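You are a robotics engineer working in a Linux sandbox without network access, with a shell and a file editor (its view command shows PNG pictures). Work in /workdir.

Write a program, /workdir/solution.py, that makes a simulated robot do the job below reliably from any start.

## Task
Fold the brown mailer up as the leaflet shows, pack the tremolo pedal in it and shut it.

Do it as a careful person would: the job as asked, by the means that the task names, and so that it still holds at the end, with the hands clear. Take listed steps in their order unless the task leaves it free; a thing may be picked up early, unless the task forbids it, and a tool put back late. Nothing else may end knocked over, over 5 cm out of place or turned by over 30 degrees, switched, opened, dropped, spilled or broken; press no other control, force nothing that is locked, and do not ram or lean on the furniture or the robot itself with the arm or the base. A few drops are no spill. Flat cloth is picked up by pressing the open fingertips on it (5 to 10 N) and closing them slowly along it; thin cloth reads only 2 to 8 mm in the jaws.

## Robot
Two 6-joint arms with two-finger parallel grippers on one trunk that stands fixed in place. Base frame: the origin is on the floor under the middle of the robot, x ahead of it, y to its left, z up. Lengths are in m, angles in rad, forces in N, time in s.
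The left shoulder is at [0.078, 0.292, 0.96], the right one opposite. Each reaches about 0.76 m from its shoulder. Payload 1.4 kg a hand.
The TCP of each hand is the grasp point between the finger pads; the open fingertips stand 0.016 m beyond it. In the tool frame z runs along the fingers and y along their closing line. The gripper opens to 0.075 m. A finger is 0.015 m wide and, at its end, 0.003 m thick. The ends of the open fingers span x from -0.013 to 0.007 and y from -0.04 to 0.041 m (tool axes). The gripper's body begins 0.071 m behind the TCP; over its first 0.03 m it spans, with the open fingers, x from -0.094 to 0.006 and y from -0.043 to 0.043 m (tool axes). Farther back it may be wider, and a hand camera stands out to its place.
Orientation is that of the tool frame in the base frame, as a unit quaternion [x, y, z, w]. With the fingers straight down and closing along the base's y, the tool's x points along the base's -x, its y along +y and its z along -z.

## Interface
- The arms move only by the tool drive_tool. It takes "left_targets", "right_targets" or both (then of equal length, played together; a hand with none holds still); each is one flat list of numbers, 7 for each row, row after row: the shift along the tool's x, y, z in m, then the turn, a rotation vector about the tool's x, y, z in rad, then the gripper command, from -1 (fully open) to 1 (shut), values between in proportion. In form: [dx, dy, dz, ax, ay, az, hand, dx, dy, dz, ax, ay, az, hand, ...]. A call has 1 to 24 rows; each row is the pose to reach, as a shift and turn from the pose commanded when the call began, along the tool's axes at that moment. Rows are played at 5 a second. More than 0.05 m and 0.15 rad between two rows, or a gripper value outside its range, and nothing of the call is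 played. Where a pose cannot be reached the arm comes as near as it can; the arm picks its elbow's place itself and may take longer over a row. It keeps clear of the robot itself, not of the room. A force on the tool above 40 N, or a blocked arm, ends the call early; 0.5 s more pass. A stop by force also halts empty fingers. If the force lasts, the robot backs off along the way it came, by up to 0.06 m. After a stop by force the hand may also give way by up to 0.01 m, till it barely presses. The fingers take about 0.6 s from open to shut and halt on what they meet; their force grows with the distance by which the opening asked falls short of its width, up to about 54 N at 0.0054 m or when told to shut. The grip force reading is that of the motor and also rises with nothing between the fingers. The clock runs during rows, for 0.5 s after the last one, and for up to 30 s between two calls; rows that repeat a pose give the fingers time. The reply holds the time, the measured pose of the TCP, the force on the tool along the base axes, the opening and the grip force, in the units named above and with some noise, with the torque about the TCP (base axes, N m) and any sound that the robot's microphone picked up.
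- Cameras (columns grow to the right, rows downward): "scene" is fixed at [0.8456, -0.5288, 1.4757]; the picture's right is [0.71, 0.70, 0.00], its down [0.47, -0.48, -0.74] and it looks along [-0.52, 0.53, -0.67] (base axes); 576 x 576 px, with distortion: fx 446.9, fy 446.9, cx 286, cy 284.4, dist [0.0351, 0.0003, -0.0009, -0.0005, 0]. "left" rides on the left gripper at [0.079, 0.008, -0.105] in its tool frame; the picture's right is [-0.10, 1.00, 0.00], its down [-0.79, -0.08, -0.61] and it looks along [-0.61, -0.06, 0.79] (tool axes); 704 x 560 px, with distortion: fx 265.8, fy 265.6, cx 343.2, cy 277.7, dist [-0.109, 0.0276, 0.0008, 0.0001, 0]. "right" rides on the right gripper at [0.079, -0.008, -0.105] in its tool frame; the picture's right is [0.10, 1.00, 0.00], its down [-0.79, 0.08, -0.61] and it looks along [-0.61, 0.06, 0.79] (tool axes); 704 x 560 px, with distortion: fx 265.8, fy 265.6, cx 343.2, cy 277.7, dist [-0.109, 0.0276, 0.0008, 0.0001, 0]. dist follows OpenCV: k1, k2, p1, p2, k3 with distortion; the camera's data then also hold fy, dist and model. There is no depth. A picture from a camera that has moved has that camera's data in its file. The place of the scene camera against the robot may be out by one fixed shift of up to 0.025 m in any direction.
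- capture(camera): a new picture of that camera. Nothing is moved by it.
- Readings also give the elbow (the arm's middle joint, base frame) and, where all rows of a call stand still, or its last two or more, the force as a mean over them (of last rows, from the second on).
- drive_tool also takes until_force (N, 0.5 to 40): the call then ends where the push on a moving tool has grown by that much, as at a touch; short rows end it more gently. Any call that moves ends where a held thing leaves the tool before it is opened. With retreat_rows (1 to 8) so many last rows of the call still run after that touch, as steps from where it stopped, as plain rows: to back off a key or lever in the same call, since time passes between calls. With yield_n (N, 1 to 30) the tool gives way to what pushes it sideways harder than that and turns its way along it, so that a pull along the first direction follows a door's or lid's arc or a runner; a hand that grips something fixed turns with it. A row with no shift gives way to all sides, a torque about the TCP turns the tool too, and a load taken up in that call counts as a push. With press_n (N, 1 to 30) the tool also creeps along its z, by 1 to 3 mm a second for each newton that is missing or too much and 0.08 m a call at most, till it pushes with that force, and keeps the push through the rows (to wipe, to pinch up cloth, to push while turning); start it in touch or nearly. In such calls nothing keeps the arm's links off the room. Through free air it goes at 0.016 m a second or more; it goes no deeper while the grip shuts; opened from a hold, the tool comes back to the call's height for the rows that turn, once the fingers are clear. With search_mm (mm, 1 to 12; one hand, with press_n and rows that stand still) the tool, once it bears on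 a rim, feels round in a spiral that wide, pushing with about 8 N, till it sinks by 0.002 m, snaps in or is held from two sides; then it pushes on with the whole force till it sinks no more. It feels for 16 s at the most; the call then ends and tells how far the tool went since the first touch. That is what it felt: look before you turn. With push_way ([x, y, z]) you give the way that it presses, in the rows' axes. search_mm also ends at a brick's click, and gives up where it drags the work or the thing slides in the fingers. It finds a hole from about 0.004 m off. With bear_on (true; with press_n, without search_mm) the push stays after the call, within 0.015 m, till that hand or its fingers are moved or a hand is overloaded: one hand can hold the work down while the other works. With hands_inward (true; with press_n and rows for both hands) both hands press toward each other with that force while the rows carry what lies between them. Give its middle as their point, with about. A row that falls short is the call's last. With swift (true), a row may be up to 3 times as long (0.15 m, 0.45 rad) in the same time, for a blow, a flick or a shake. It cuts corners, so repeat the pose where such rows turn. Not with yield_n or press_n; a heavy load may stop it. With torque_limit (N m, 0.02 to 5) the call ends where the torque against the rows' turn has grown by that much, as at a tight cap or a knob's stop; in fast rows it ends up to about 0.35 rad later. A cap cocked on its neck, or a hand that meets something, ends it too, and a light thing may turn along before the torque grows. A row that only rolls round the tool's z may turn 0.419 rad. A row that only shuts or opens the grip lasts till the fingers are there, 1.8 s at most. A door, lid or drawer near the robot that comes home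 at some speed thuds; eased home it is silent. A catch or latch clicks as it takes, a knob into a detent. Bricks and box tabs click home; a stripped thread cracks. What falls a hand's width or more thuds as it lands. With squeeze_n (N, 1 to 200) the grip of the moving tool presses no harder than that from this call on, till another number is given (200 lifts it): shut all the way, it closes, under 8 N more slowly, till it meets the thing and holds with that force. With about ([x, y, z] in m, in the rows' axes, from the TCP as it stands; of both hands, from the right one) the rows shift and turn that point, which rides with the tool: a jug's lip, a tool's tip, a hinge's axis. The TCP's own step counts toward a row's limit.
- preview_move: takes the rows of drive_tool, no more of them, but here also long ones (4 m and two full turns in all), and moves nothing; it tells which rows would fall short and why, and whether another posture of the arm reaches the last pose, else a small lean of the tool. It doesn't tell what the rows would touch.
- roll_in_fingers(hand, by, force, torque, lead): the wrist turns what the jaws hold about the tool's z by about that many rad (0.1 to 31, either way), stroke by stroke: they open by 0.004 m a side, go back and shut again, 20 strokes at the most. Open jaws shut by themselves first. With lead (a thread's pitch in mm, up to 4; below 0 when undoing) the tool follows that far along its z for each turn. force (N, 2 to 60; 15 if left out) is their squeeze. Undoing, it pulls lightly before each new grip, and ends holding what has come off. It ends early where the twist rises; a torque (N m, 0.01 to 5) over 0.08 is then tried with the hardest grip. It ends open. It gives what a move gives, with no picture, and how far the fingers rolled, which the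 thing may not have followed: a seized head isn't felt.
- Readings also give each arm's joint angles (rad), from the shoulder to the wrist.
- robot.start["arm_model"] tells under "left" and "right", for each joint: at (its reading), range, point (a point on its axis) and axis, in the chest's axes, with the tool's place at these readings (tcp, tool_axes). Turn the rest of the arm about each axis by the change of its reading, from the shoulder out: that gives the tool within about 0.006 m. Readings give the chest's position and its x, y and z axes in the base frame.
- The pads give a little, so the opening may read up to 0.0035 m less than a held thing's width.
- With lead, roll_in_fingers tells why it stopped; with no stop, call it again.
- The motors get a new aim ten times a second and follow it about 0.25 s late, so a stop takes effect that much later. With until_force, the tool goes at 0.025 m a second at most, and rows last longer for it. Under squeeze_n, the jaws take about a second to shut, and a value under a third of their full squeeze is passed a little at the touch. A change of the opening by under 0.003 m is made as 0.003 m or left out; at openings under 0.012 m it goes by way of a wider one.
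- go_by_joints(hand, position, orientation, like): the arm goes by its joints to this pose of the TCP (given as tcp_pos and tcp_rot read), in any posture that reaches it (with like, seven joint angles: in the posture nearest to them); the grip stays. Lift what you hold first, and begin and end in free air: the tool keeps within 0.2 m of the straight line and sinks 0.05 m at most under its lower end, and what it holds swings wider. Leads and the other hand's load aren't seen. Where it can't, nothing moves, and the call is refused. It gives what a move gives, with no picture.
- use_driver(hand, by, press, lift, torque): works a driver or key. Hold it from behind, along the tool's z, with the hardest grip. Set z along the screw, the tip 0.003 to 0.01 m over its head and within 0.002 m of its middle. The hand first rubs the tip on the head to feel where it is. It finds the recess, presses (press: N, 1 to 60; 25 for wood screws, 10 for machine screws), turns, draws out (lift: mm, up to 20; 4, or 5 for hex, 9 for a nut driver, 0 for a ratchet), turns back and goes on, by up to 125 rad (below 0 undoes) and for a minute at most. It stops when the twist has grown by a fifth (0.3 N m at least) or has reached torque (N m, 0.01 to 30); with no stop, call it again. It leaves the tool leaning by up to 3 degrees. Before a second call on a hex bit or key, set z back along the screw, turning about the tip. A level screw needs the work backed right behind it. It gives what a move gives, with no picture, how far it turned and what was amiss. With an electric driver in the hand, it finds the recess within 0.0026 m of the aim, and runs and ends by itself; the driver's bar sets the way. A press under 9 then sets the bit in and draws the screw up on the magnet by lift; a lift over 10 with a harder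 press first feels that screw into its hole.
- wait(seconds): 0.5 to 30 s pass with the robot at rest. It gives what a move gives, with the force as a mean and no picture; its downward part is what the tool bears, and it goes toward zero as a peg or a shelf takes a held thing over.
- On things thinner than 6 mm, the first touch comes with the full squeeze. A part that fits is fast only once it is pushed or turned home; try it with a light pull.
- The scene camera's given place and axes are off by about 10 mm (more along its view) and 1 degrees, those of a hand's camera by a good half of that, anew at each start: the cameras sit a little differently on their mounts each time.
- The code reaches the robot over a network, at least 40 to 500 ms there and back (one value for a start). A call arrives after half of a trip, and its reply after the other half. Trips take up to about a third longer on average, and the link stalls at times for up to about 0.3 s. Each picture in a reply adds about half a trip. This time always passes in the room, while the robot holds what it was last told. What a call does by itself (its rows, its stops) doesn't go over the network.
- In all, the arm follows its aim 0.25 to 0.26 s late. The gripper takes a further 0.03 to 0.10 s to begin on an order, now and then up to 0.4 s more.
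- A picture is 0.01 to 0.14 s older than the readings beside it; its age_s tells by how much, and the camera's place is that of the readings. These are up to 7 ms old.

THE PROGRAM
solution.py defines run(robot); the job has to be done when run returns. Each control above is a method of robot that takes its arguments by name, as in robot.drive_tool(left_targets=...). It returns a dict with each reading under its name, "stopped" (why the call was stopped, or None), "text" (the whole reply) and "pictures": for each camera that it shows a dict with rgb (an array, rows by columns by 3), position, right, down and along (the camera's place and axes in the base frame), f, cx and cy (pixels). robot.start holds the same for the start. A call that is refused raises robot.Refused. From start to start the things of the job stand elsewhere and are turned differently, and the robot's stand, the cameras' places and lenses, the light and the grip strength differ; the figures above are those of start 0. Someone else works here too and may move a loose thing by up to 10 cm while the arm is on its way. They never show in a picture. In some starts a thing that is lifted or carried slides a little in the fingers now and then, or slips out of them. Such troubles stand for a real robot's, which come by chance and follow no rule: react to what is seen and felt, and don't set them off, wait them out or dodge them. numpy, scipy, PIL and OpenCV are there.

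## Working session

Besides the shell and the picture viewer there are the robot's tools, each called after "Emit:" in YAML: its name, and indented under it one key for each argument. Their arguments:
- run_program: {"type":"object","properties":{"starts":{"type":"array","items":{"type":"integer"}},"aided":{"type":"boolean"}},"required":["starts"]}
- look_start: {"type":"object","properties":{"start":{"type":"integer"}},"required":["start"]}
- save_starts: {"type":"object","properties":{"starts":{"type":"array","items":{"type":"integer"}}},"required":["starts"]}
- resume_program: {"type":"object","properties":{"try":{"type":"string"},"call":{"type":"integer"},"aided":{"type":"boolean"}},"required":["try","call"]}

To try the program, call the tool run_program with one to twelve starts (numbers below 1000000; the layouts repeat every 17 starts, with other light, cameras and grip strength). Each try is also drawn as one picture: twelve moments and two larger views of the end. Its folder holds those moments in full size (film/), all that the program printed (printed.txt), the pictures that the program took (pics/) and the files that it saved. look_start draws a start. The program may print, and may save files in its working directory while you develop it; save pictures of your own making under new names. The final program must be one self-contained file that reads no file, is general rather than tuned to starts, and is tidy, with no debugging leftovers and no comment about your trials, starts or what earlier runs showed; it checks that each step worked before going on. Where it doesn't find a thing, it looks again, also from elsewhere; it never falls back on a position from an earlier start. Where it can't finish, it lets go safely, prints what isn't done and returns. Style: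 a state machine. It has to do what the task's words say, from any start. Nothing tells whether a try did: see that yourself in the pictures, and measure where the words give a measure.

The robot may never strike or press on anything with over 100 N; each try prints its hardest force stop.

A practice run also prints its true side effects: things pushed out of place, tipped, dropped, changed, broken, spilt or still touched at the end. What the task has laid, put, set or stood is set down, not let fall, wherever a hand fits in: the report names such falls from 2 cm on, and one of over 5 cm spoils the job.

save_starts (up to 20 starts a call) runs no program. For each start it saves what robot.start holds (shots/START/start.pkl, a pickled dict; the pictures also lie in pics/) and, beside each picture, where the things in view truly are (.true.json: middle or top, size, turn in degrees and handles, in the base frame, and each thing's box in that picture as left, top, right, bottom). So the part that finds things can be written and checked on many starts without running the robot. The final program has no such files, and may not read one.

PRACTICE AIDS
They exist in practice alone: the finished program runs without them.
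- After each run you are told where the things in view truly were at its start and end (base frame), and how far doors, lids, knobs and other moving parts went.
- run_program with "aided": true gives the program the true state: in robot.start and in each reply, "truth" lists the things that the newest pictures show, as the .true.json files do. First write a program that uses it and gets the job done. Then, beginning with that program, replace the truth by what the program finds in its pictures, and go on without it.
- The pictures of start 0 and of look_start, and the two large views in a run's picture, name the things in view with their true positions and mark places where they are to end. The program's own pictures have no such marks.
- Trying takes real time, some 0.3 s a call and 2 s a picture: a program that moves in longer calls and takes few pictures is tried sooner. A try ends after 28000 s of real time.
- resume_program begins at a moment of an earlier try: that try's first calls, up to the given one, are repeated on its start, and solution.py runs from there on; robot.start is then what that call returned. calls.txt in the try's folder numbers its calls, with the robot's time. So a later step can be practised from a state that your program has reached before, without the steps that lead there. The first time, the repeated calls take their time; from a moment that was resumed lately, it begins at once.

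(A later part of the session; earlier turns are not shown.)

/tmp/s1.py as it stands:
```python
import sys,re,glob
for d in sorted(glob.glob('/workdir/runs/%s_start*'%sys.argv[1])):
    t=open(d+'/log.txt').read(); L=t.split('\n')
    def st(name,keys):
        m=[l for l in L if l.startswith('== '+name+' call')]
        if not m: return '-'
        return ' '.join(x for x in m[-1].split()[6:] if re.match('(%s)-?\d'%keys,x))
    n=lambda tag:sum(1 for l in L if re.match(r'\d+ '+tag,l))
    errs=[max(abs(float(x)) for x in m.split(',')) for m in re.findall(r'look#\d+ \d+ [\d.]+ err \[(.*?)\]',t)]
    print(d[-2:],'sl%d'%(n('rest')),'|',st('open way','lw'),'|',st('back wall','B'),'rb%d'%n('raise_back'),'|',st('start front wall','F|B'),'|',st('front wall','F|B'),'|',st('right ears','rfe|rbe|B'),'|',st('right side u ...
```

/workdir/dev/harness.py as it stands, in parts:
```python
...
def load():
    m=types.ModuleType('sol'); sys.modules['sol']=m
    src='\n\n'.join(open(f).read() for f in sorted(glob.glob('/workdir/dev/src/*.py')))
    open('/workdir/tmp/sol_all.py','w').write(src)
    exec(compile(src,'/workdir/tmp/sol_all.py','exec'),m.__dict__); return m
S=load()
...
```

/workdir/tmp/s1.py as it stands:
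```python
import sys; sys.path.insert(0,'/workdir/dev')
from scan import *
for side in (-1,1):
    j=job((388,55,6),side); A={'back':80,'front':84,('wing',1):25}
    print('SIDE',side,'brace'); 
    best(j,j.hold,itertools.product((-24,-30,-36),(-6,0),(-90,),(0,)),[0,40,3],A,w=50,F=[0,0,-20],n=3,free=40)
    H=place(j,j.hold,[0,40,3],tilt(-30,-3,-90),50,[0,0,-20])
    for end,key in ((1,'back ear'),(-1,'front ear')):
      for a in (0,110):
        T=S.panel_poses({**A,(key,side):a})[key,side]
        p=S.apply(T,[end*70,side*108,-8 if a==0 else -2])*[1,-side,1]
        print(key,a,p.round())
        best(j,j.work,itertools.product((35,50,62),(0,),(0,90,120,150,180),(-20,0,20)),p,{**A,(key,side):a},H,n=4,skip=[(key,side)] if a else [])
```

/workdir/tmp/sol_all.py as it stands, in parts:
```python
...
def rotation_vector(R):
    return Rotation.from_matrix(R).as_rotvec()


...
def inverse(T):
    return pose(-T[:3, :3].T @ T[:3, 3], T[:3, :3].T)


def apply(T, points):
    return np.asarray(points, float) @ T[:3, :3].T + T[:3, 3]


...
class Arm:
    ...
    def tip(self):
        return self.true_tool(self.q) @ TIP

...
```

```bash
cd /workdir; sed -n '/== change hands/,/!!!! HITCH left side locked/p' runs/101_start106/log.txt | cut -c1-170; echo; echo ---- normal; sed -n '/== change hands/,/== left side locked/p' runs/101_start146/log.txt | cut -c1-170; grep -h calib runs/101_start106/log.txt runs/101_start131/log.txt
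```

```text
== change hands call 239 t=475 wall=1283 lbe-11 B89 lw21 F90 rbe89 ro90 rfe89 rt81 ri98
240 hold_front: R[-47,85,111] F[1,1,0] w44 box[0,2,0,0,0] 
241 hold_front: R[-48,35,37] F[-2,1,1] w44 box[0,2,0,0,0] 
242 hold_front: g60 R[-49,37,33] F[0,0,18] w3 
   look#19 304 0.94 err [-0.4, -0.2, 0.6] rt85/81 ri95/98 0.8s
245 flatten_wi: L[-8,-153,105] F[2,-1,-2] w0 
246 flatten_wi: L[-3,-164,95] F[2,1,-1] w0 lw-3
   look#20 435 0.98 err [0.3, 0.9, 0.6] lw-3/-3 rt85/81 ri95/98 1.0s
249 fold_ear: L[-79,-144,56] F[1,0,-1] w0 
250 fold_ear: L[-22,-83,12] F[0,-2,1] w0 lfe112
251 fold_ear: L[-5,-154,55] F[0,0,0] w0 lfe56
252 fold_ear: L[62,-144,27] F[-1,0,1] w0 
253 fold_ear: L[9,-79,12] F[0,-1,-1] w0 lbe95
254 fold_ear: L[-4,-153,55] F[1,0,-1] w0 lbe47
255 set_ears: L[-5,-144,36] F[1,0,-1] w44 
257 set_ears: L[3,-84,6] F[0,-17,13] w74 box[0,-3,-1,0,0] lbe99 B81 L-8 lfe151
258 set_ears: L[-4,-174,86] F[0,1,0] w40 box[0,-4,-1,0,1] lbe56 B89 L-1
   look#21 307 0.95 err [0.8, 1.1, 0.1] lbe89/56 B89/89 lfe88/151 rt85/81 ri95/98 2.2s
== left ears call 261 t=532 wall=1480 lbe56 B89 lw-3 lfe151 F90 rbe89 ro90 rfe89 rt81 ri98
262 hold_front: g61 R[-51,40,30] F[-1,5,24] w3 
263 get_under: L[-17,-220,7] F[-1,0,0] w40 lfe84
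264 get_under: L[-17,-220,-2] F[0,1,10] w40 
265 get_under: g2 L[-17,-212,-1] F[1,-6,7] w41 
266 get_under: L[-20,-202,9] F[-1,-1,1] w40 lo4
267 raise_side: L[-19,-192,6] F[0,-2,0] w40 lt3
268 raise_side: g60 L[-18,-177,22] F[0,2,2] w2 lt12 li14
269 raise_side: g60 L[-18,-148,39] F[-1,-6,1] w2 lo0 lt70 li9
270 raise_side: g60 L[-18,-137,34] F[0,3,7] w2 lt49 li66
271 raise_side: g60 L[-18,-112,83] F[-1,-2,-1] w2 lbe83 lo51 lt33 li24 lfe86
272 raise_side: L[-16,-187,106] F[1,0,0] w30 lo20 li29 lfe84
   look#22 344 0.89 err [-0.2, -0.9, 0.4] lbe91/75 lo19/20 lt50/34 li13/29 lfe91/84 rt85/81 ri95/98 1.4s
== left side up call 275 t=564 wall=1595 lbe74 lo20 lt34 B88 lw-3 li29 lfe84 F91 rbe89 ro90 rfe89 rt81 ri98
276 hold_front: g60 R[-48,37,33] F[0,2,18] w3 lbe74
278 roll_side: L[-7,-155,31] F[-1,1,0] w0 lbe80 lo30
280 roll_side: L[-5,-54,17] F[-2,0,2] w33 lbe89 lo88 lt68 li88 lfe89
281 roll_side: L[-4,-71,11] F[0,2,2] w17 li104
282 seat_side: g61 L[-6,-83,14] F[1,0,-6] w8 li112
283 seat_side: L[-6,-82,15] F[1,2,-1] w14 lt65
284 seat_side: g22 L[-7,-82,15] F[1,1,1] w9 
285 seat_side: g22 L[-8,-83,12] F[-3,-1,15] w9 box[-1,2,0,0,0] 
286 seat_side: g22 L[-10,-84,8] F[-5,-2,27] w9 
287 seat_side: g22 L[-7,-84,12] F[-6,-1,20] w9 lt69
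288 seat_side: L[-7,-83,14] F[-1,0,-1] w14 box[0,2,0,0,1] lt66
289 seat_side: g28 L[-7,-83,15] F[1,2,0] w9 box[0,2,0,0,1] 
290 seat_side: g28 L[-9,-83,12] F[-4,-1,14] w9 box[0,2,0,0,0] 
291 seat_side: g28 L[-11,-84,8] F[-6,-2,28] w9 box[0,2,0,0,0] 
292 seat_side: g28 L[-7,-84,11] F[-7,-1,19] w9 box[0,2,0,0,0] 
293 seat_side: L[-7,-82,15] F[2,3,-1] w14 box[0,2,0,0,1] 
294 seat_side: g10 L[-7,-82,15] F[2,1,0] w9 box[0,2,0,0,1] 
295 seat_side: g10 L[-8,-84,11] F[-2,-1,12] w9 box[0,2,0,0,0] 
296 seat_side: g6 L[-10,-83,5] F[2,0,16] w9 box[0,2,0,0,0] 
297 seat_side: g6 L[-12,-85,1] F[0,0,23] w9 box[0,2,0,0,0] 
298 seat_side: g6 L[-6,-83,6] F[-3,-1,11] w9 box[0,2,0,0,0] 
299 seat_side: L[-6,-83,14] F[1,0,-1] w14 box[0,2,0,0,1] 
300 seat_side: g38 L[-6,-83,15] F[0,1,0] w8 box[0,2,0,0,1] li116
301 seat_side: g37 L[-9,-83,12] F[-2,-1,17] w8 box[0,2,0,0,0] 
302 seat_side: g37 L[-10,-85,8] F[-5,-1,26] w8 box[0,2,0,0,0] 
303 seat_side: g38 L[-6,-84,12] F[-7,-3,18] w9 box[0,2,0,0,0] 
304 seat_side: L[-21,-172,108] F[1,0,0] w26 box[0,2,0,0,1] lbe84 lo50 lt38 li69 lfe86
!!!! HITCH left side locked the side did not click home

---- normal
== change hands call 244 t=491 wall=1247 B89 lw22 lbe-13 rbe89 ro90 rt83 F90 rfe89 ri96 lfe-19
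245 hold_front: R[-47,85,110] F[0,0,0] w44 
246 hold_front: R[-48,35,35] F[-1,1,0] w44 
247 hold_front: g58 R[-49,36,32] F[-1,2,16] w2 box[1,2,0,0,1] 
   look#18 329 0.95 err [-0.7, -0.7, -0.2] lw18/22 0.7s
250 flatten_wi: L[-6,-151,108] F[0,0,0] w0 box[1,2,0,0,1] 
251 flatten_wi: L[0,-160,98] F[1,0,0] w0 lw-3
   look#19 382 0.94 err [0.1, 0.6, -0.5] lw-3/-3 1.2s
254 fold_ear: L[-76,-141,59] F[1,1,0] w0 
255 fold_ear: L[-18,-78,16] F[0,-2,-1] w0 lfe115
256 fold_ear: L[-1,-151,58] F[0,0,0] w0 lfe57
257 fold_ear: L[67,-139,31] F[-1,0,2] w0 
258 fold_ear: L[14,-75,17] F[1,0,-1] w0 lbe103
259 fold_ear: L[0,-150,58] F[1,0,-1] w0 lbe51
260 set_ears: L[0,-139,40] F[1,0,0] w44 
262 set_ears: L[3,-72,11] F[-1,-11,8] w74 L-5 B80 lw-9 lbe168 F89 lfe163
263 set_ears: L[-1,-171,88] F[-1,1,0] w41 L-1 B88 lw-3 lfe93
   look#20 251 0.97 err [-0.1, 0.1, -0.7] B89/88 lbe89/168 lfe97/93 1.5s
== left ears call 266 t=548 wall=1439 B88 lw-3 lbe168 rbe89 ro90 rt83 F90 rfe89 ri96 lfe93
267 hold_front: g57 R[-51,41,29] F[-2,4,25] w2 
268 get_under: L[-12,-215,8] F[0,0,1] w41 lbe96
269 get_under: L[-12,-215,0] F[2,0,10] w41 
270 get_under: L[-13,-203,0] F[1,-5,5] w41 
271 get_under: L[-14,-197,12] F[-1,-1,0] w41 lo5
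272 raise_side: L[-13,-189,7] F[1,-2,0] w41 lt3 li3
273 raise_side: g58 L[-12,-174,23] F[-1,2,1] w2 box[2,-1,-1,0,0] lt12 li13
274 raise_side: g59 L[-14,-145,41] F[2,-6,0] w2 box[2,-1,-1,1,1] lo2 lt68 li8
275 raise_side: g58 L[-14,-131,36] F[0,2,4] w2 box[2,-1,-1,0,1] lt95 li17
276 raise_side: g58 L[-14,-105,86] F[-1,-1,-2] w2 box[2,-1,-1,0,1] lo57 lt44 li4
277 raise_side: L[-14,-185,110] F[1,0,0] w30 box[2,-1,-1,0,1] lo25 lt47
   look#21 274 0.83 err [1.2, -2.2, 0.3] lbe91/96 lo26/25 lt32/47 li18/5 1.8s
== left side up call 280 t=580 wall=1558 B89 lw-3 lbe96 rbe89 lo25 ro90 lt47 rt84 F90 li5 rfe89 ri96 lfe93
281 hold_front: g58 R[-51,36,31] F[0,2,15] w2 box[-1,2,1,0,1] 
283 roll_side: L[-3,-149,33] F[0,0,0] w0 box[-1,2,1,0,1] lo42
285 roll_side: L[1,-52,23] F[-2,-3,3] w33 box[-1,2,1,0,0] lo90 lt99 li50
286 roll_side: g20 L[1,-69,21] F[-5,-4,18] w17 box[-1,2,1,0,0] lt76 li92
   !! stopped in row 2 (left hand): the held thing left the tool; the commanded pose is now the measured one
288 seat_side: g58 L[0,-81,19] F[2,0,0] w8 box[-1,2,1,0,1] lbe90 lt68 li112 lfe90
289 seat_side: L[-3,-80,19] F[0,-2,0] w15 box[-1,2,1,0,1] li106
290 seat_side: g33 L[-3,-82,19] F[1,0,0] w9 box[-1,2,1,0,1] li111
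291 seat_side: g34 L[-5,-82,16] F[-4,-2,17] w9 box[-1,2,1,0,0] 
292 seat_side: g34 L[-7,-83,11] F[-5,-1,27] w9 box[-1,2,1,0,0] 
293 seat_side: g35 L[-3,-84,15] F[-8,-3,21] w9 box[-1,2,1,0,0] 
294 seat_side: L[-4,-81,18] F[1,-1,-2] w14 box[-1,2,1,0,1] 
295 seat_side: g31 L[-5,-82,18] F[0,-1,0] w9 box[-1,2,1,0,1] lt72
296 seat_side: g30 L[-7,-82,15] F[-4,-1,20] w9 box[-1,2,1,0,0] li108
297 seat_side: g30 L[-8,-84,11] F[-5,-1,28] w9 box[-1,2,1,0,0] 
298 seat_side: g31 L[-5,-83,15] F[-7,-3,22] w9 box[-1,2,1,0,0] 
299 seat_side: L[-6,-81,17] F[0,0,-1] w14 box[-1,2,1,0,1] lt75 li104
300 seat_side: g30 L[-6,-82,18] F[-1,-2,0] w9 box[-1,2,1,0,1] 
301 seat_side: g30 L[-8,-83,15] F[-4,-1,17] w9 box[-1,2,1,0,0] 
302 seat_side: g30 L[-9,-84,10] F[-4,-2,28] w9 box[-1,2,1,0,0] 
303 seat_side: g30 L[-6,-84,14] F[-7,-2,21] w9 box[-1,2,1,0,0] lt79
304 seat_side: L[-6,-82,17] F[1,0,-1] w14 box[-1,2,1,0,1] li101
   !! heard: click
305 seat_side: g18 L[-6,-82,17] F[0,-1,0] w9 box[-1,2,1,0,1] 
306 seat_side: g18 L[-8,-82,14] F[-3,-1,16] w9 box[-1,2,1,0,0] 
307 seat_side: g17 L[-6,-83,15] F[-6,-3,10] w9 box[-1,2,1,0,0] 
308 seat_side: L[-20,-169,108] F[0,1,0] w26 box[-1,2,1,0,1] 
== left side locked call 309 t=631 wall=1713 B89 lw-3 lbe90 rbe89 lo90 ro90 lt80 rt83 F90 li100 rfe89 ri96 lfe89
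   calib n9 misfit 0.8 max 1.2 gauge [-10.4, 4.9, 1.6] at [349.0, -7.0, 52.0] 2s
   calib n19 misfit 1.4 max 2.7 gauge [-12.5, 9.0, 1.2] at [393.0, 52.0, 12.0] 6s
   calib n15 misfit 1.1 max 1.5 gauge [-20.3, -0.1, -0.3] at [281.0, 73.0, 81.0] 3s
   calib n19 misfit 1.5 max 2.5 gauge [-19.8, -2.4, -0.1] at [393.0, 53.0, 13.0] 4s
```

```bash
cd /workdir; for d in runs/101_* runs/098_*; do echo -n "${d: -3} "; sed -n '/== right ears/,/raise_side/p' $d/log.txt | grep "get_under" | head -4 | tail -3 | sed 's/^[0-9]* get_under: //; s/ w[34][0-9]//' | tr '\n' '|' | cut -c1-190; echo; done
```

```text
101 R[-13,-214,-1] F[0,0,5] box[-1,2,0,0,1] |g2 R[-13,-201,-1] F[3,-5,5] box[-1,2,0,0,1] |R[-13,-196,10] F[-1,-2,0] box[-1,2,0,0,1] ro5 rt3 ri3|

103 R[-12,-215,-1] F[-1,0,5] |R[-12,-203,-1] F[2,-4,4] |R[-14,-197,12] F[-2,0,1] rt3 ro6 ri3|

105 R[-11,-214,-2] F[0,0,4] |R[-12,-202,-1] F[-2,-5,2] |R[-12,-197,10] F[0,-3,0] ro5 rt3 ri3|

106 R[-12,-215,-1] F[-1,0,5] |R[-13,-201,0] F[-1,-4,3] |R[-12,-196,12] F[0,0,0] ro6 rt3 ri3|

107 R[-12,-212,-2] F[0,-2,7] |g3 R[-13,-202,-1] F[1,-5,6] |R[-13,-196,10] F[-1,-1,1] box[0,2,0,0,1] rt3 ro5|

108 R[-11,-216,-1] F[-1,0,6] box[-2,0,0,0,1] |R[-12,-204,-1] F[1,-4,3] box[-2,0,0,0,1] |R[-13,-199,11] F[0,-1,1] box[-2,0,0,0,1] ro5 rt3|

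111 R[-13,-213,-2] F[-1,0,9] |R[-14,-201,-1] F[1,-5,6] |R[-13,-196,9] F[0,-2,0] ro5 ri3 rt3|

116 R[-11,-212,-2] F[3,0,10] box[-2,1,1,0,1] |R[-12,-202,-1] F[2,-6,5] box[-2,1,1,0,1] |R[-13,-196,9] F[0,-1,1] ro5 rt3|

121 R[-13,-213,-1] F[-1,-1,7] |R[-13,-201,0] F[-2,-5,3] |R[-13,-197,11] F[1,-1,0] ro5 rt3 ri3|

127 R[-12,-215,-2] F[-2,0,4] box[-1,2,1,0,1] |R[-13,-199,-1] F[1,-4,2] box[-1,2,1,0,1] |R[-13,-194,11] F[0,-1,0] box[-1,3,1,0,1] ri3 rt3 ro5|

131 R[-12,-213,-1] F[1,1,4] |g3 R[-11,-202,0] F[1,-4,1] |R[-14,-195,15] F[-1,-1,1] |

146 R[-12,-215,-1] F[3,0,10] |R[-13,-201,0] F[-2,-4,2] |R[-12,-196,12] F[1,0,2] ro6 rt3|

100 R[-13,-214,-3] F[1,0,6] |g3 R[-14,-201,-2] F[1,-5,4] |R[-13,-196,10] F[0,-1,0] rt3 ro5|

112 R[-13,-215,-1] F[0,0,7] |R[-13,-200,0] F[0,-4,3] |R[-13,-196,12] F[1,0,0] ro6 rt3 ri3|

t80 R[-12,-213,-1] F[-1,0,6] box[0,2,0,0,1] |R[-13,-202,0] F[2,-3,5] box[0,2,0,0,1] |R[-13,-196,13] F[0,-1,1] box[0,2,0,0,1] ro6 rt3 ri3|

t84 R[-12,-216,-1] F[-1,0,4] box[-1,2,1,0,1] |g2 R[-13,-200,-1] F[-2,-4,2] box[-1,2,1,0,1] |R[-14,-195,12] F[0,1,1] box[-1,2,1,0,1] ro6 ri3 rt3|

t85 R[-11,-215,-3] F[-1,0,0] |g2 R[-15,-204,-3] F[-2,-6,0] |R[-14,-198,10] F[0,-1,1] ro5 rt3|

t86 R[-13,-213,-2] F[1,-1,8] |g3 R[-14,-201,-1] F[-1,-4,3] |R[-13,-196,10] F[0,-2,1] rt3 ro5|

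t87 R[-12,-213,-1] F[1,0,6] |R[-12,-201,-1] F[2,-4,5] |R[-12,-196,11] F[1,-2,0] ro5 rt3 ri3|

t88 R[-12,-212,-2] F[0,-1,1] |R[-13,-201,-2] F[2,-5,1] |R[-12,-197,10] F[0,-2,1] ro5 rt4 ri4|

t90 R[-13,-214,-1] F[-2,0,5] |R[-14,-202,-1] F[2,-3,3] |R[-13,-197,12] F[1,-1,1] ro6 rt4 ri3|

t91 R[-13,-215,-1] F[-1,-1,8] |R[-14,-202,0] F[-1,-4,3] |R[-13,-196,11] F[0,-1,1] F91 ro5 rt3|

t93 R[-13,-213,-2] F[-1,0,7] |R[-13,-201,-1] F[1,-5,4] |R[-13,-196,10] F[1,-2,1] ri3 rt3 ro5|

t95 R[-12,-212,-1] F[0,0,7] |g2 R[-13,-201,-1] F[-1,-6,2] F90|R[-13,-196,10] F[-1,-2,1] ro5 rt3 ri3|
```

```bash
cd /workdir; python3 - <<'E'
import sys; sys.path.insert(0,'/workdir/dev')
from harness import *
for st in ('131','146','105'):
    arms,trace=pickle.load(open(f'/workdir/runs/101_start{st}/trace.pkl','rb'))
    print('##',st,'R offset',np.round(np.degrees(arms[-1].offset),1),'sag',np.round(arms[-1].sag*1000,1),'stand',np.round(arms[-1].stand[:3,3],1))
    n=0
    for t in trace:
        if t['tag'] in('get_under','raise_side') and 'right' in t['rows'] and n<14:
            n+=1; tip=t['now']['right'][2]; goal=t['rows']['right'][-1][2]; D=S.inverse(t['box'])@tip
            e=np.degrees(S.rotation_vector(tip[:3,:3]@goal[:3,:3].T))@t['box'][:3,:3]
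            print(t['call'],t['tag'],np.round(S.apply(D,[-6,-20,0]),1),'rot err',np.round(e,1),[round(t['a1'].get((k,-1),0),1) for k in('outer','top','inner')])
E
grep -l "side was missed" runs/09*/log.txt runs/09*/printed.txt runs/08*/log.txt 2>/dev/null
```

```text
## 131 R offset [ 0.   0.1  0.2  4.4  1.1 -1.9] sag [-0.  -0.3  2.   1.7 -0.5 -0. ] stand [ 1.1 -2.1 -3.1]
289 get_under [ -14.1 -214.4    7.6] rot err [ 0.8 -0.1  0.1] [0.4, 0.4, -0.2]
290 get_under [ -13.5 -214.3   -1.3] rot err [ 0.8 -0.2  0. ] [0.4, 0.4, -0.2]
291 get_under [ -12.5 -202.8   -0.5] rot err [ 0.5 -0.5  0.2] [0.2, 0.4, 0.0]
292 get_under [ -15.6 -195.6   15.3] rot err [ 2.5 -0.   1.1] [0.2, 1.0, 1.1]
293 raise_side [ -15.7 -186.1   11.6] rot err [1.4 0.1 0.4] [0.2, 1.0, 1.1]
294 raise_side [  -8.2 -188.     6.1] rot err [ 0.2  0.4 -0.3] [0.2, 1.0, 1.1]
309 get_under [ -11.4 -215.3    9.9] rot err [ 0.7 -0.1 -0.6] [0.2, 1.0, 1.1]
310 get_under [ -11.5 -215.    -1.6] rot err [ 0.6  0.  -0.6] [0.2, 1.0, 1.1]
311 get_under [ -11.4 -203.9   -0.8] rot err [ 0.4 -0.3 -0. ] [0.2, 1.0, 1.1]
312 get_under [ -14.5 -195.9   14.9] rot err [2.4 0.1 1.3] [0.3, 1.0, 1.1]
313 raise_side [ -15.1 -185.8   10.6] rot err [1.  0.5 0.3] [0.3, 1.0, 1.1]
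314 raise_side [  -5.9 -187.8    5.5] rot err [ 0.1  0.1 -0.4] [0.3, 1.0, 1.1]
329 get_under [ -10.8 -215.3    9.9] rot err [ 0.6 -0.2 -0.3] [0.3, 1.0, 1.1]
330 get_under [ -11.3 -214.5   -1.3] rot err [ 0.7 -0.1 -0.3] [0.3, 1.0, 1.1]
## 146 R offset [ 0.9 -0.7  0.7 -1.1  2.3  4.7] sag [ 0.   0.4  0.8  3.4 -0.8 -0. ] stand [-0.2 -0.8  0.4]
200 get_under [ -10.1 -216.2    9.1] rot err [ 0.4 -0.1  0.4] [0.7, -0.4, 0.2]
201 get_under [ -10.6 -216.1   -0.6] rot err [ 0.4 -0.1  0.4] [0.7, -0.4, 0.2]
202 get_under [-1.170e+01 -2.015e+02  1.000e-01] rot err [0.6 0.2 0.3] [0.3, -0.4, 0.2]
203 get_under [ -11.2 -197.1   12.5] rot err [ 0.9 -0.3  0.9] [5.6, 2.9, 2.5]
204 raise_side [ -12.7 -189.3    8.3] rot err [-0.1  0.3  0.2] [6.1, 3.2, 2.9]
205 raise_side [  -9.5 -187.     7. ] rot err [ 0.5 -0.2  0.1] [5.8, 10.9, 12.6]
206 raise_side [ -14.2 -166.4   39.6] rot err [1.  0.3 1.5] [4.2, 65.7, 8.1]
207 raise_side [ -11.4 -150.2   45.7] rot err [-0.7  0.8  0. ] [-0.1, 94.8, 17.9]
208 raise_side [ -11.3 -123.8   95. ] rot err [-0.3  0.6  0.5] [57.8, 43.1, 4.9]
209 raise_side [ -12.  -206.9  104.5] rot err [-0.   0.2 -0.2] [25.2, 47.1, 5.4]
## 105 R offset [ 0.9 -0.9  0.5 -4.5  1.1  1.7] sag [-0.   0.6 -0.1  3.6 -0.6  0. ] stand [-2.4 -3.7 -0.2]
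233 get_under [  -9.8 -214.8   10.4] rot err [ 0.4  0.1 -0. ] [0.4, -0.3, 0.1]
234 get_under [ -10.2 -214.9   -1.7] rot err [ 0.3  0.2 -0. ] [0.4, -0.3, 0.1]
235 get_under [ -11.4 -202.8   -1.1] rot err [ 0.1  0.3 -0.2] [0.3, -0.3, 0.1]
236 get_under [ -11.3 -198.4    9.9] rot err [0.9 0.2 0.5] [5.0, 3.3, 2.9]
237 raise_side [ -16.3 -188.8    6.1] rot err [-0.   0.8 -0.2] [6.2, 4.0, 3.5]
238 raise_side [  -8.2 -185.5    6.9] rot err [ 0.7 -0.1 -0.1] [8.7, 9.8, 10.5]
239 raise_side [  -9.5 -165.7   39.9] rot err [ 0.4 -0.   0.9] [7.9, 63.1, 7.7]
240 raise_side [  -9.6 -150.5   45.6] rot err [-0.7  0.8 -0.5] [3.7, 94.8, 14.0]
241 raise_side [  -8.2 -119.5   94. ] rot err [ 1.   0.7 -0.1] [65.4, 38.0, 1.0]
242 raise_side [ -10.1 -204.7  105.5] rot err [-0.   0.5 -0.8] [29.7, 47.2, 1.5]
```

```bash
cd /workdir; sed -n '/== start front wall/,/== change hands/p' runs/101_start106/log.txt | cut -c1-150 | awk 'NR<=32 || /rest|take_view|change/'; grep -n -A14 "^15[4-9] \|^16[0-4] " runs/101_start106/texts.txt | grep -i "stopped\|go_by\|backed\|gave way\|commanded" | cut -c1-400 | head
```

```text
== start front wall call 149 t=287 wall=693 lbe-11 B71 lw21 F50 rbe-11
150 raise_fron: L[-1,68,100] F[1,0,0] w0 
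151 press: L[25,43,2] F[-1,0,20] w0 
152 raise_fron: R[-105,-73,90] F[0,0,1] w0 
153 raise_fron: R[-90,-36,23] F[0,0,1] w0 L[28,43,2] F[-1,0,16] w0 
154 raise_fron: R[-19,-38,41] F[-2,1,4] w0 F130
155 raise_fron: L[29,42,4] F[0,0,14] w0 
   !! stopped in row 4 (left hand): the force on the tool passed its limit at 40 N (the readings are from after the stop); the commanded pose is now t
!!!! HITCH front wall stopped in row 4 (left hand): the force on the tool passed its limit at 40 N (the readings are from after the stop); the command
157 draw_out: L[31,-42,5] F[0,0,3] w0 box[6,-1,2,0,0] lw21 F134
158 draw_out: L[26,-176,112] F[0,1,0] w0 box[6,-1,2,0,0] 
159 draw_out: R[-12,-36,41] F[0,-1,1] w0 box[6,-1,2,0,0] 
160 draw_out: R[-40,-178,112] F[2,0,-2] w0 box[20,-7,10,0,0] F76
161 rest: R[-2,-178,112] F[-2,0,0] w0 L[-1,175,114] F[1,0,0] w0 box[20,-7,10,0,0] 
164 take_view: R[0,-176,113] F[2,1,-1] w0 L[1,174,116] F[-2,1,1] w0 box[20,-7,10,0,0] 
   look#10 526 0.98 err [0.1, 0.9, 0.2] lfe0/-1 F76/76 rfe-1/-1 1.5s
== recovered call 167 t=325 wall=771 lbe-11 B72 lw21 F76 rbe-11
== start front wall call 168 t=326 wall=772 lbe-11 B72 lw21 F76 rbe-11
== front wall call 169 t=327 wall=773 lbe-11 B72 lw21 F76 rbe-11
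170 hold_front: L[-46,87,110] F[1,-1,0] w44 
171 hold_front: L[-48,34,36] F[0,1,0] w44 
172 hold_front: g60 L[-48,36,33] F[0,-1,17] w3 B74 F90
   look#11 297 0.96 err [0.0, 0.8, 0.6]  0.7s
175 drag_box: g60 L[-47,33,36] F[-1,1,1] w3 
176 drag_box: R[-51,-164,114] F[1,0,0] w0 g60 L[-43,34,36] F[-1,1,1] w3 box[4,0,0,0,1] 
   look#12 313 0.91 err [-1.1, 0.5, 0.3]  0.8s
179 hold_front: g61 L[-48,36,33] F[0,0,12] w3 
180 fold_ear: R[-76,-140,59] F[0,1,0] w0 
181 fold_ear: R[-18,-79,17] F[-1,-2,1] w0 rfe113
182 fold_ear: R[0,-151,58] F[0,0,0] w0 rfe57
183 fold_ear: R[78,-140,31] F[-1,0,1] w0 
184 fold_ear: R[14,-75,17] F[0,-1,0] w0 B85 rbe102
236 change_han: R[-20,-170,116] F[-1,1,-1] w26 L[-33,168,106] F[-2,-1,0] w22 box[-1,3,0,0,0] 
== change hands call 239 t=475 wall=1283 lbe-11 B89 lw21 F90 rbe89 ro90 rfe89 rt81 ri98
```

```bash
cd /workdir; sed -n '/== right side up/,/== change hands/p' runs/101_start106/log.txt | cut -c1-150; echo; for d in runs/101_* runs/098_* runs/097_*; do echo -n "${d: -3} "; grep "change_han" $d/log.txt | head -1 | sed 's/^[0-9]* change_han: //; s/ F\[[-0-9,]*\]//g; s/ w[0-9]*//g' | tr '\n' ' '| cut -c1-45 | tr '\n' ' '; grep "flatten_wi" $d/log.txt | tail -1 | cut -d' ' -f3; done
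```

```text
== right side up call 206 t=413 wall=1068 lbe-11 B69 lw21 F89 rbe94 ro25 rfe93 rt35 ri21
207 hold_front: g60 L[-50,36,33] F[-1,3,16] w3 
208 square_bac: R[141,-52,151] F[2,0,0] w0 
209 square_bac: R[42,-53,164] F[2,0,0] w0 B93
210 square_bac: R[-1,-214,110] F[1,0,-1] w0 B88
   look#15 444 0.98 err [1.0, 0.1, 0.1] B87/88 rbe91/94 rt42/35 ri14/21 1.2s
214 roll_side: R[-2,-150,34] F[0,1,-1] w0 ro39
216 roll_side: R[0,-51,23] F[1,0,1] w35 ro90 rt98 ri50
   !! stopped in row 3 (right hand): the held thing left the tool; the commanded pose is now the measured one
218 roll_side: R[-2,-69,17] F[0,-1,1] w17 box[0,-2,-1,0,1] rbe89 rfe89 rt78 ri102
219 seat_side: g60 R[-3,-82,18] F[2,0,-1] w8 box[0,-2,-1,0,1] 
220 seat_side: R[-4,-82,19] F[0,0,-1] w14 box[0,-2,-1,0,1] 
221 seat_side: g10 R[-4,-81,20] F[0,-1,0] w9 box[0,-2,-1,0,1] 
   !! heard: click
222 seat_side: g10 R[-5,-82,16] F[-3,-2,12] w9 box[0,-2,-1,0,0] rt80
223 seat_side: g10 R[-6,-82,8] F[-1,-1,14] w9 box[0,-2,-1,0,0] 
224 seat_side: g10 R[-3,-82,11] F[-1,-1,0] w9 box[0,-2,-1,0,0] 
225 seat_side: R[-20,-171,109] F[0,1,-1] w26 box[0,-2,-1,0,1] ri98
== right side locked call 226 t=458 wall=1226 lbe-11 B88 lw21 F88 rbe90 ro90 rfe89 rt81 ri98
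   look#16 316 0.93 err [1.4, -0.4, 0.2] rt85/81 ri95/98 0.9s
229 drag_box: g60 L[-50,35,35] F[1,0,6] w3 
230 drag_box: R[-19,-168,110] F[0,1,0] w26 g60 L[-53,36,35] F[-1,5,9] w3 box[-4,5,1,0,0] 
   look#17 314 0.91 err [0.5, -2.6, 0.2] rt85/81 ri95/98 1.0s
233 hold_front: g60 L[-52,38,32] F[0,4,24] w3 box[-1,3,0,0,1] 
234 release_fr: L[-52,37,32] F[0,1,1] w22 box[-1,3,0,0,0] 
235 let_go: L[-51,80,90] F[2,0,1] w22 box[-1,3,0,0,0] 
236 change_han: R[-20,-170,116] F[-1,1,-1] w26 L[-33,168,106] F[-2,-1,0] w22 box[-1,3,0,0,0] 
   look#18 262 0.90 err [-0.3, -1.9, 0.2] rt85/81 ri95/98 0.8s
== change hands call 239 t=475 wall=1283 lbe-11 B89 lw21 F90 rbe89 ro90 rfe89 rt81 ri98

101 R[-20,-169,116] L[-29,165,109] box[-2,3,1,0,0 L[1,-159,98]
103 R[-19,-171,113] L[-32,169,108]   L[-1,-162,95]
105 R[-20,-168,116] L[-30,166,107] box[-1,2,0,0,0 L[1,-161,99]
106 R[-20,-170,116] L[-33,168,106] box[-1,3,0,0,0 L[-3,-164,95]
107 R[-21,-171,114] L[-32,170,109] box[-3,1,0,0,0 L[-2,-163,96]
108 R[-20,-170,115] L[-33,166,106]   L[-2,-162,95]
111 R[-20,-169,115] L[-32,167,109] box[-1,2,0,0,0 L[0,-162,97]
116 R[-20,-168,115] L[-32,165,108] box[0,2,1,0,0] L[-1,-158,99]
121 R[-20,-170,114] L[-31,167,108] box[-2,1,0,0,0 L[-1,-162,97]
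127 R[-20,-170,114] L[-31,167,108]   L[-1,-163,95]
131 146 R[-19,-170,115] L[-31,167,110] box[-2,0,0,0,0 L[0,-160,98]
100 R[-19,-170,115] L[-29,166,110]   L[2,-159,99]
112 R[-20,-171,115] L[-31,168,109]   L[-1,-163,95]
t80 R[-21,-170,113] L[-32,167,109] box[-1,2,0,0,0 L[0,-160,97]
t84 R[-19,-170,114] L[-32,168,108] box[0,3,1,0,0] L[-1,-162,96]
t85 R[-19,-170,115] L[-34,169,107] box[-2,1,-1,0, L[-3,-162,96]
t86 R[-20,-169,115] L[-29,165,108]   L[1,-160,97]
t87 R[-22,-170,115] L[-32,168,108]   L[0,-163,95]
t88 R[-19,-169,117] L[-28,165,110]   L[2,-160,98]
t90 R[-20,-170,114] L[-31,167,107] box[-2,1,0,0,0 L[-1,-163,96]
t91 R[-19,-171,115] L[-30,167,109]   L[0,-161,97]
t93 R[-20,-170,114] L[-31,168,108]   L[0,-163,97]
t95 R[-20,-168,115] L[-29,166,110] box[-1,2,0,0,0 L[1,-159,99]
t64 R[-19,-170,116] L[-30,166,109]   L[0,-159,98]
t65 R[-20,-170,115] L[-32,168,108]   L[-2,-162,96]
t67 R[-20,-170,113] L[-31,166,108]   L[-1,-161,96]
t70 R[-20,-170,116] L[-31,166,111]   L[1,-161,97]
t71 R[-20,-170,115] L[-32,167,107]   L[-1,-163,97]
t72 R[-21,-169,115] L[-30,164,109]   L[0,-159,98]
t73 R[-20,-169,115] L[-29,167,107] box[-3,-1,0,0, L[0,-160,97]
t74 R[-20,-171,113] L[-32,168,108]   L[-3,-161,97]
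t75 R[-20,-171,115] L[-31,169,108]   L[-1,-163,96]
t77 R[-20,-170,115] L[-32,167,109]   L[-1,-162,96]
t78 R[-19,-172,115] L[-30,164,108] box[-2,2,0,0,0 L[0,-157,96]
t79 R[-19,-170,114] L[-31,169,108]   L[0,-162,97]
```

```bash
cd /workdir; sed -n '/== recovered call 400/,/== recovered call 452/p' runs/101_start116/log.txt | cut -c1-150; echo; sed -n '/== recovered call 377/,/== recovered call 398/p' runs/101_start111/log.txt | cut -c1-150 | head -16
```

```text
== recovered call 400 t=888 wall=2311 lw90 lbe89 L31 B91 T77 lo90 lt82 li98 rw90 F90 rfe89 rbe89 lfe89 ro90 rt83 ri97
401 hold_front: L[-45,86,110] F[0,0,0] w26 
402 hold_front: L[-38,26,56] F[-4,7,16] w26 box[16,-39,1,0,0] L36 lt95 li85
403 hold_front: g58 L[-40,26,52] F[-1,4,26] w2 box[17,-41,1,1,1] L31 T72 ro86 rt58
   look#33 262 0.83 err [-0.4, -0.5, -1.0] lt85/95 li95/85 ro90/86 rt85/58 ri95/82 1.0s
406 drag_box: g58 L[-52,65,56] F[0,5,15] w2 ri81
407 drag_box: R[-5,-129,116] F[-1,0,0] w0 g58 L[-48,57,57] F[2,-3,9] w2 box[2,-15,-2,4,5] 
   look#34 247 0.82 err [-1.0, 2.2, -0.1] L36/31 lt85/94 li95/86 ro90/86 rt85/59 ri95/81 0.9s
410 hold_front: g58 L[-55,71,53] F[0,-4,18] w2 box[1,-1,0,4,5] 
412 pinch_tuck: R[-34,-39,125] F[0,-1,0] w40 box[1,0,0,4,4] 
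   !! stopped in row 1 (right hand): the held thing left the tool; the commanded pose is now the measured one
414 pinch_tuck: g13 R[-20,-37,146] F[-3,-4,6] w3 box[2,2,0,0,0] L38 T31 F85 ri74
416 raise_lid: g10 R[36,-37,174] F[2,2,2] w3 box[2,2,0,1,1] L-2
417 release_tu: R[0,-59,199] F[1,1,0] w30 box[2,2,0,1,2] T52
418 raise_lid: R[-22,-111,116] F[-2,-1,0] w30 box[1,3,0,2,2] 
   look#35 259 0.82 err [-0.5, -2.2, 0.1] lw87/90 L2/0 T53/52 lt85/93 li95/86 F90/86 ro90/84 rt85/59 ri95/73 1.6s
== lid up call 421 t=939 wall=2451 lw90 lbe89 B89 T52 lo90 lt93 li86 rw90 F86 rfe88 rbe89 lfe89 ro84 rt59 ri73
422 drag_box: g58 L[-54,71,55] F[0,-2,13] w2 box[1,2,0,2,2] 
423 drag_box: R[-23,-112,115] F[-2,-1,0] w30 g58 L[-55,69,56] F[2,-3,10] w2 box[-1,-1,-1,3,3] 
   look#36 242 0.78 err [-2.1, 0.4, 0.5] lw86/90 lt85/93 li95/86 F90/86 ro90/84 rt85/59 ri95/72 3.0s
426 hold_front: g58 L[-56,72,52] F[0,-4,23] w2 box[2,1,0,2,2] 
== place box call 427 t=949 wall=2481 lw90 lbe89 B89 T52 lo90 lt93 li86 rw90 F86 rfe88 rbe89 lfe89 ro83 rt59 ri72
== tuck call 428 t=950 wall=2484 lw90 lbe89 B89 T52 lo90 lt93 li86 rw90 F86 rfe88 rbe89 lfe89 ro83 rt59 ri72
429 fold_tuck: R[-2,-121,197] F[1,2,0] w30 box[2,2,0,2,2] 
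430 fold_tuck: R[28,-21,188] F[1,1,1] w20 box[2,2,0,2,2] 
431 fold_tuck: R[39,-25,113] F[-3,0,1] w42 box[2,2,0,0,1] L15 T124 ri70
432 release_fr: L[-59,73,53] F[0,-2,8] w22 box[3,3,0,0,0] ri61
433 let_go: L[-72,131,97] F[1,0,-2] w22 box[-6,19,1,0,0] L9 T127 rt55
434 brace_fron: L[-66,5,32] F[0,0,1] w0 box[-6,19,1,0,0] F88
435 brace_fron: L[-53,0,22] F[-2,1,-1] w0 box[-1,19,0,0,0] ro56
436 close_lid: g4 R[18,-22,111] F[5,0,7] w34 box[-1,19,0,2,2] L21 T140 rt43 ri77
   !! stopped in row 5 (right hand): the held thing left the tool; the commanded pose is now the measured one
438 close_lid: g7 R[11,-19,103] F[5,-3,9] w32 box[-2,19,-1,8,7] T145
439 close_lid: R[-53,-51,133] F[1,1,-1] w60 box[12,-10,-20,30,23] L5 T84 rw83 rt51 ri66
440 close_lid: L[-61,110,96] F[0,0,-2] w0 box[12,-10,-20,30,23] 
!!!! HITCH lid the lid does not follow
441 draw_out: L[-60,-110,96] F[0,0,-1] w0 box[12,-10,-20,30,23] 
442 draw_out: L[-60,-176,114] F[0,-1,-1] w0 box[12,-10,-20,30,23] 
443 draw_out: R[-53,-52,133] F[1,0,0] w60 box[12,-10,-20,30,23] 
444 draw_out: R[-55,-175,134] F[1,0,0] w60 box[20,-14,-21,0,0] 
445 rest: R[-5,-177,111] F[2,0,0] w60 L[1,174,116] F[-1,0,0] w0 box[20,-14,-21,0,0] 
448 take_view: R[1,-175,115] F[-1,-1,1] w0 L[1,174,116] F[-1,-1,0] w0 box[20,-14,-21,0,0] 
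   look#37 348 0.68 err [0.3, -0.2, -0.4] lw86/90 L6/3 T83/83 lt85/93 li95/86 rw90/83 ro90/55 rt85/52 ri95/65 10.0s
== recovered call 452 t=1012 wall=2617 lw90 lbe89 L3 B91 T83 lo90 lt93 li86 rw83 F90 rfe90 rbe89 lfe89 ro55 rt52 ri65

== recovered call 377 t=796 wall=2291 lbe89 lo90 B91 lw89 lt82 L37 li97 lfe89 F90 T79 rbe89 rw90 ro90 rfe89 ri96 rt83
378 hold_front: L[-46,85,110] F[2,1,0] w24 
379 hold_front: L[-39,25,57] F[-2,8,17] w24 box[16,-41,1,0,0] lt95 L43 li85
380 hold_front: g54 L[-40,24,52] F[1,4,25] w2 box[15,-44,0,2,2] T74
   look#30 223 0.74 err [-0.9, 0.6, 1.2] lt85/95 li95/85 2.8s
383 drag_box: g54 L[-49,66,57] F[1,2,14] w2 box[0,-1,-1,2,2] L37
384 drag_box: R[-2,-129,116] F[0,0,0] w0 g54 L[-46,59,57] F[2,-3,9] w2 box[3,-15,-4,5,6] 
   look#31 199 0.69 err [-0.5, 2.3, 1.1] lt85/95 L42/37 li95/85 2.4s
387 hold_front: g54 L[-55,72,53] F[-1,-3,22] w2 box[0,0,-1,5,6] 
388 pinch_tuck: R[-37,-46,113] F[-3,-2,2] w40 box[3,2,1,2,3] L40 F88 T84
389 pinch_tuck: R[-39,-41,114] F[-2,-1,1] w0 box[4,4,1,0,1] L32 T93
!!!! HITCH lid up the tuck flap was missed
390 draw_out: R[-39,-41,114] F[0,-1,1] w0 box[4,4,1,1,1] 
391 draw_out: R[-37,-175,115] F[1,-1,-1] w0 box[3,4,1,2,2] T79
392 draw_out: g54 L[-53,-72,57] F[1,1,6] w2 box[1,5,0,2,2] 
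393 draw_out: L[-61,-176,113] F[0,0,0] w21 box[-12,32,-2,0,0] 
```

```bash
cd /workdir; python3 /tmp/s1.py 101 2>&1 | cut -c1-200; for d in runs/101_*; do echo -n "${d: -3} "; grep "== place blank\|== measure" $d/log.txt | cut -d' ' -f4-7 | tr '\n' ' '; grep "slide_blan" $d/log.txt | python3 -c "
import sys,re
F=[int(x) for l in sys.stdin for x in re.findall(r'F\[-?\d+,-?\d+,(-?\d+)\]',l)]; print('maxFz',max(F) if F else None)"; done; grep -B14 "HITCH place blank" runs/101_start107/log.txt | cut -c1-150
```

```text
/tmp/s1.py:7: SyntaxWarning: invalid escape sequence '\d'
  return ' '.join(x for x in m[-1].split()[6:] if re.match('(%s)-?\d'%keys,x))
01 sl12 | lw22 | B88 rb5 | B72 F51 | B73 F88 | B68 rbe95 rfe94 | ro28 rt48 ri4 | lbe168 lfe94 | lo30 lt48 | seat14 | lw91 rw90 | T42 | err 3.4 g 59
03 sl14 | lw21 | B88 rb5 | F50 B72 | F88 B73 | rfe93 rbe94 B68 | rt48 ro28 ri3 | lbe95 lfe93 | lt46 li7 lo26 | seat14 | lw91 rw90 | T51 | err 2.8 g 51
05 sl15 | lw26 | B87 rb5 | B73 F51 | B73 F87 | B66 rbe98 rfe94 | ro30 rt47 | lbe96 lfe93 | lo29 lt47 | seat14 | lw90 rw91 | T60 | err 3.8 g 50
Traceback (most recent call last):
  File "/tmp/s1.py", line 10, in <module>
    print(d[-2:],'sl%d'%(n('rest')),'|',st('open way','lw'),'|',st('back wall','B'),'rb%d'%n('raise_back'),'|',st('start front wall','F|B'),'|',st('front wall','F|B'),'|',st('right ears','rfe|rbe|B'),
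                                                                                                                                                                                                        
IndexError: list index out of range
101 call 111 t=229 wall=489 140 t=276 wall=594  maxFz 18
103 call 120 t=196 wall=435 149 t=229 wall=528  maxFz 18
105 call 123 t=209 wall=475 152 t=243 wall=569  maxFz 21
106 call 74 t=113 wall=272 103 t=150 wall=371  maxFz 18
107 call 141 t=221 wall=508 170 t=255 wall=599  maxFz 20
108 call 83 t=157 wall=358 112 t=203 wall=471  maxFz 21
111 call 76 t=126 wall=295 105 t=163 wall=404  maxFz 21
116 call 95 t=168 wall=392 124 t=208 wall=496  maxFz 19
121 call 120 t=215 wall=484 150 t=257 wall=589  maxFz 18
127 call 97 t=166 wall=380 126 t=206 wall=492  maxFz 14
131 call 179 t=296 wall=675 208 t=330 wall=768  maxFz 17
146 call 87 t=141 wall=320 116 t=178 wall=414  maxFz 17
61 put_pedal: R[-1,-37,87] F[0,2,0] w68 
62 find_pedal: R[501,-140,190] F[0,0,1] w0 
   pedal True true [0.613, -0.161, 0.756] 12.0 tilt 0 err [2.0, 2.8, -0.6]
== clear pedal call 64 t=92 wall=231 
   look#0 344 0.99 err [0.3, 0.2, 0.1]  0.9s
67 slide_blan: R[379,36,49] F[1,1,0] w0 L[452,230,47] F[1,0,0] w0 box[43,135,-32,0,0] 
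68 slide_blan: R[377,36,4] F[1,2,13] w0 L[453,230,2] F[-2,0,5] w0 box[43,135,-32,0,1] 
69 slide_blan: R[377,35,3] F[0,0,16] w0 L[453,230,1] F[-1,-1,13] w0 box[43,135,-32,0,1] 
70 slide_blan: R[377,35,3] F[2,1,18] w0 L[453,230,1] F[0,0,13] w0 box[43,135,-32,0,1] 
71 slide_blan: R[378,31,2] F[-2,5,20] w0 L[452,227,1] F[3,4,12] w0 box[43,135,-32,0,1] 
72 slide_blan: R[383,18,1] F[-3,10,19] w0 L[449,216,1] F[3,4,10] w0 box[42,126,-30,0,1] 
73 slide_blan: R[393,0,2] F[-4,8,18] w0 L[443,198,1] F[3,5,10] w0 box[38,111,-27,0,1] 
74 slide_blan: R[402,-16,2] F[-4,7,15] w0 L[438,185,1] F[2,4,12] w0 box[34,101,-24,0,1] 
   !! stopped in row 3 (right hand): the force on the tool passed its limit at 40 N (the readings are from after the stop); the commanded pose is now 
!!!! HITCH place blank stopped in row 3 (right hand): the force on the tool passed its limit at 40 N (the readings are from after the stop); the comma
```

```bash
cd /workdir; for s in 121 127 146 101 107; do echo "## $s"; sed -n '/== right wing/,$p' runs/101_start$s/log.txt | grep "drag_box\|brace\|close_lid" | cut -c1-110 | sed 's/^[0-9]* //' | awk 'NR==2||/brace/||/close/' | head -8; done; sed -n '/== recovered call 419/,/== lid up/p' runs/101_start103/log.txt | cut -c1-130
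```

```text
## 121
drag_box: R[-21,-109,119] F[-2,0,1] w0 g58 L[-51,34,43] F[-5,2,5] w2 box[-6,0,0,0,0] 
brace_fron: L[-62,1,39] F[0,1,0] w0 box[2,1,-2,0,0] 
brace_fron: L[-48,-6,29] F[-2,0,0] w0 box[3,1,-2,0,0] 
close_lid: g4 R[6,-22,105] F[3,2,2] w33 box[4,0,-3,1,1] B91 L42
close_lid: g3 R[-11,-23,84] F[1,0,3] w34 box[4,-1,-5,0,0] L68 T107
close_lid: R[-12,-23,60] F[1,0,9] w44 box[5,-1,-5,0,0] L92 T88
close_lid: R[-14,-24,58] F[-1,0,15] w44 box[5,-1,-5,0,0] 
close_lid: R[-35,-21,65] F[2,2,0] w44 box[5,-1,-5,0,0] 
## 127
drag_box: R[-21,-111,119] F[-2,-1,0] w0 g60 L[-50,33,42] F[-4,2,5] w3 box[-4,-3,0,0,0] 
brace_fron: L[-60,0,40] F[0,0,1] w0 box[2,1,-1,0,0] 
brace_fron: L[-48,-5,28] F[-2,0,2] w0 box[4,1,-2,0,0] 
close_lid: g4 R[7,-23,104] F[2,1,2] w34 box[4,0,-2,1,1] B91 L41
close_lid: g3 R[-11,-22,85] F[2,0,2] w34 box[3,-1,-3,0,0] L65 T112
close_lid: R[-14,-24,59] F[1,0,8] w44 box[4,-1,-3,0,0] L92 T88
close_lid: R[-15,-25,57] F[1,0,16] w44 box[4,-1,-3,0,0] 
close_lid: R[-35,-22,64] F[3,0,3] w44 box[4,0,-3,0,0] 
## 146
brace_fron: L[-62,1,39] F[0,1,2] w0 
brace_fron: L[-49,-6,29] F[-2,0,0] w0 box[3,-1,0,0,0] 
close_lid: g4 R[10,-23,106] F[3,2,1] w32 box[3,-1,0,1,1] L38 B91 T132
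close_lid: g4 R[-5,-23,89] F[2,1,3] w34 box[2,-1,-1,1,1] L60 T123
close_lid: R[-9,-23,60] F[1,0,9] w44 box[2,-1,-1,0,0] L92 T88
close_lid: R[-10,-25,59] F[1,-2,14] w44 box[2,-1,-1,0,0] 
close_lid: R[-30,-22,65] F[0,-1,2] w44 box[2,-1,-1,0,0] 
close_lid: R[-29,-59,121] F[0,1,-1] w60 box[4,-1,-1,0,0] 
## 101
drag_box: R[-22,-110,120] F[-2,0,0] w0 g59 L[-51,31,43] F[-3,2,6] w2 box[-5,2,0,0,0] 
brace_fron: L[-59,-1,38] F[0,1,1] w0 box[0,2,0,0,0] 
brace_fron: L[-45,-8,28] F[-2,0,2] w0 box[6,1,-2,0,0] 
close_lid: g3 R[6,-23,104] F[4,1,3] w34 box[4,0,-3,0,0] L42 B91
close_lid: g4 R[-9,-23,86] F[2,1,2] w34 box[4,0,-3,1,1] L64 T115
close_lid: R[-13,-23,59] F[1,1,8] w44 box[3,0,-3,0,0] L92 T88
close_lid: R[-14,-24,58] F[1,1,16] w44 box[3,0,-4,0,0] 
close_lid: R[-38,-21,65] F[-2,0,0] w44 box[3,0,-3,0,0] 
## 107
drag_box: R[-21,-110,119] F[0,0,1] w0 g52 L[-50,33,43] F[-2,1,2] w3 box[-4,-2,-1,0,1] 
brace_fron: L[-63,2,39] F[-1,1,1] w0 
brace_fron: L[-47,-5,28] F[-2,1,1] w0 box[4,2,-2,0,0] B91
close_lid: g4 R[6,-22,104] F[3,2,1] w33 box[4,3,-3,1,1] L42
close_lid: R[-13,-22,84] F[1,0,3] w33 box[4,2,-3,0,0] L68 T106
close_lid: R[-13,-24,59] F[2,1,9] w44 box[4,2,-3,0,0] L92 T88
close_lid: R[-14,-25,58] F[0,-1,15] w44 box[4,2,-3,0,0] 
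close_lid: R[-36,-22,64] F[1,-1,0] w44 box[4,2,-3,0,0] 
== recovered call 419 t=852 wall=2242 rfe89 rt83 ro90 ri96 F91 lt81 li98 lo90 lbe89 lfe89 rbe89 lw89 B91 L20 T78 rw90
420 hold_front: L[-45,86,110] F[-1,0,0] w26 box[1,3,0,0,0] 
421 hold_front: L[-37,25,55] F[-1,7,15] w26 box[13,-40,-1,0,0] lt95 li85 L23 T86
422 hold_front: g51 L[-42,26,50] F[-1,5,25] w2 box[13,-41,-1,2,2] L20 T78
   look#34 291 0.88 err [-0.4, -0.3, 0.7] lt85/95 li95/85 L24/20 1.0s
425 drag_box: g52 L[-51,65,55] F[0,0,16] w2 box[0,0,-1,2,2] 
426 drag_box: R[-3,-130,116] F[-2,-1,0] w0 g51 L[-47,57,55] F[0,-4,8] w2 box[3,-14,-2,5,6] 
   look#35 305 0.84 err [-1.6, 2.8, 1.1] lt85/95 li95/84 L25/20 1.1s
429 hold_front: g51 L[-54,70,51] F[1,-3,20] w2 box[1,-2,-1,5,6] 
431 pinch_tuck: R[-17,-39,137] F[0,0,0] w40 box[0,-1,-1,4,5] 
432 pinch_tuck: g14 R[-12,-38,148] F[-3,-3,4] w3 box[1,2,0,0,0] L29 T38
434 raise_lid: g12 R[32,-39,172] F[2,1,0] w3 box[0,2,-1,2,2] L0 T29
435 release_tu: R[0,-60,203] F[1,0,1] w30 box[0,2,-1,2,2] T51
436 raise_lid: R[-22,-111,119] F[-1,-1,0] w30 box[0,2,0,2,2] 
   look#36 272 0.92 err [-0.8, -0.5, -0.1] lt85/95 li95/84 L3/0 T77/51 1.8s
== lid up call 439 t=899 wall=2370 rfe89 rt83 ro90 ri96 F89 lt95 li84 lo89 lbe89 lfe89 rbe89 lw89 B89 T51 rw90
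```

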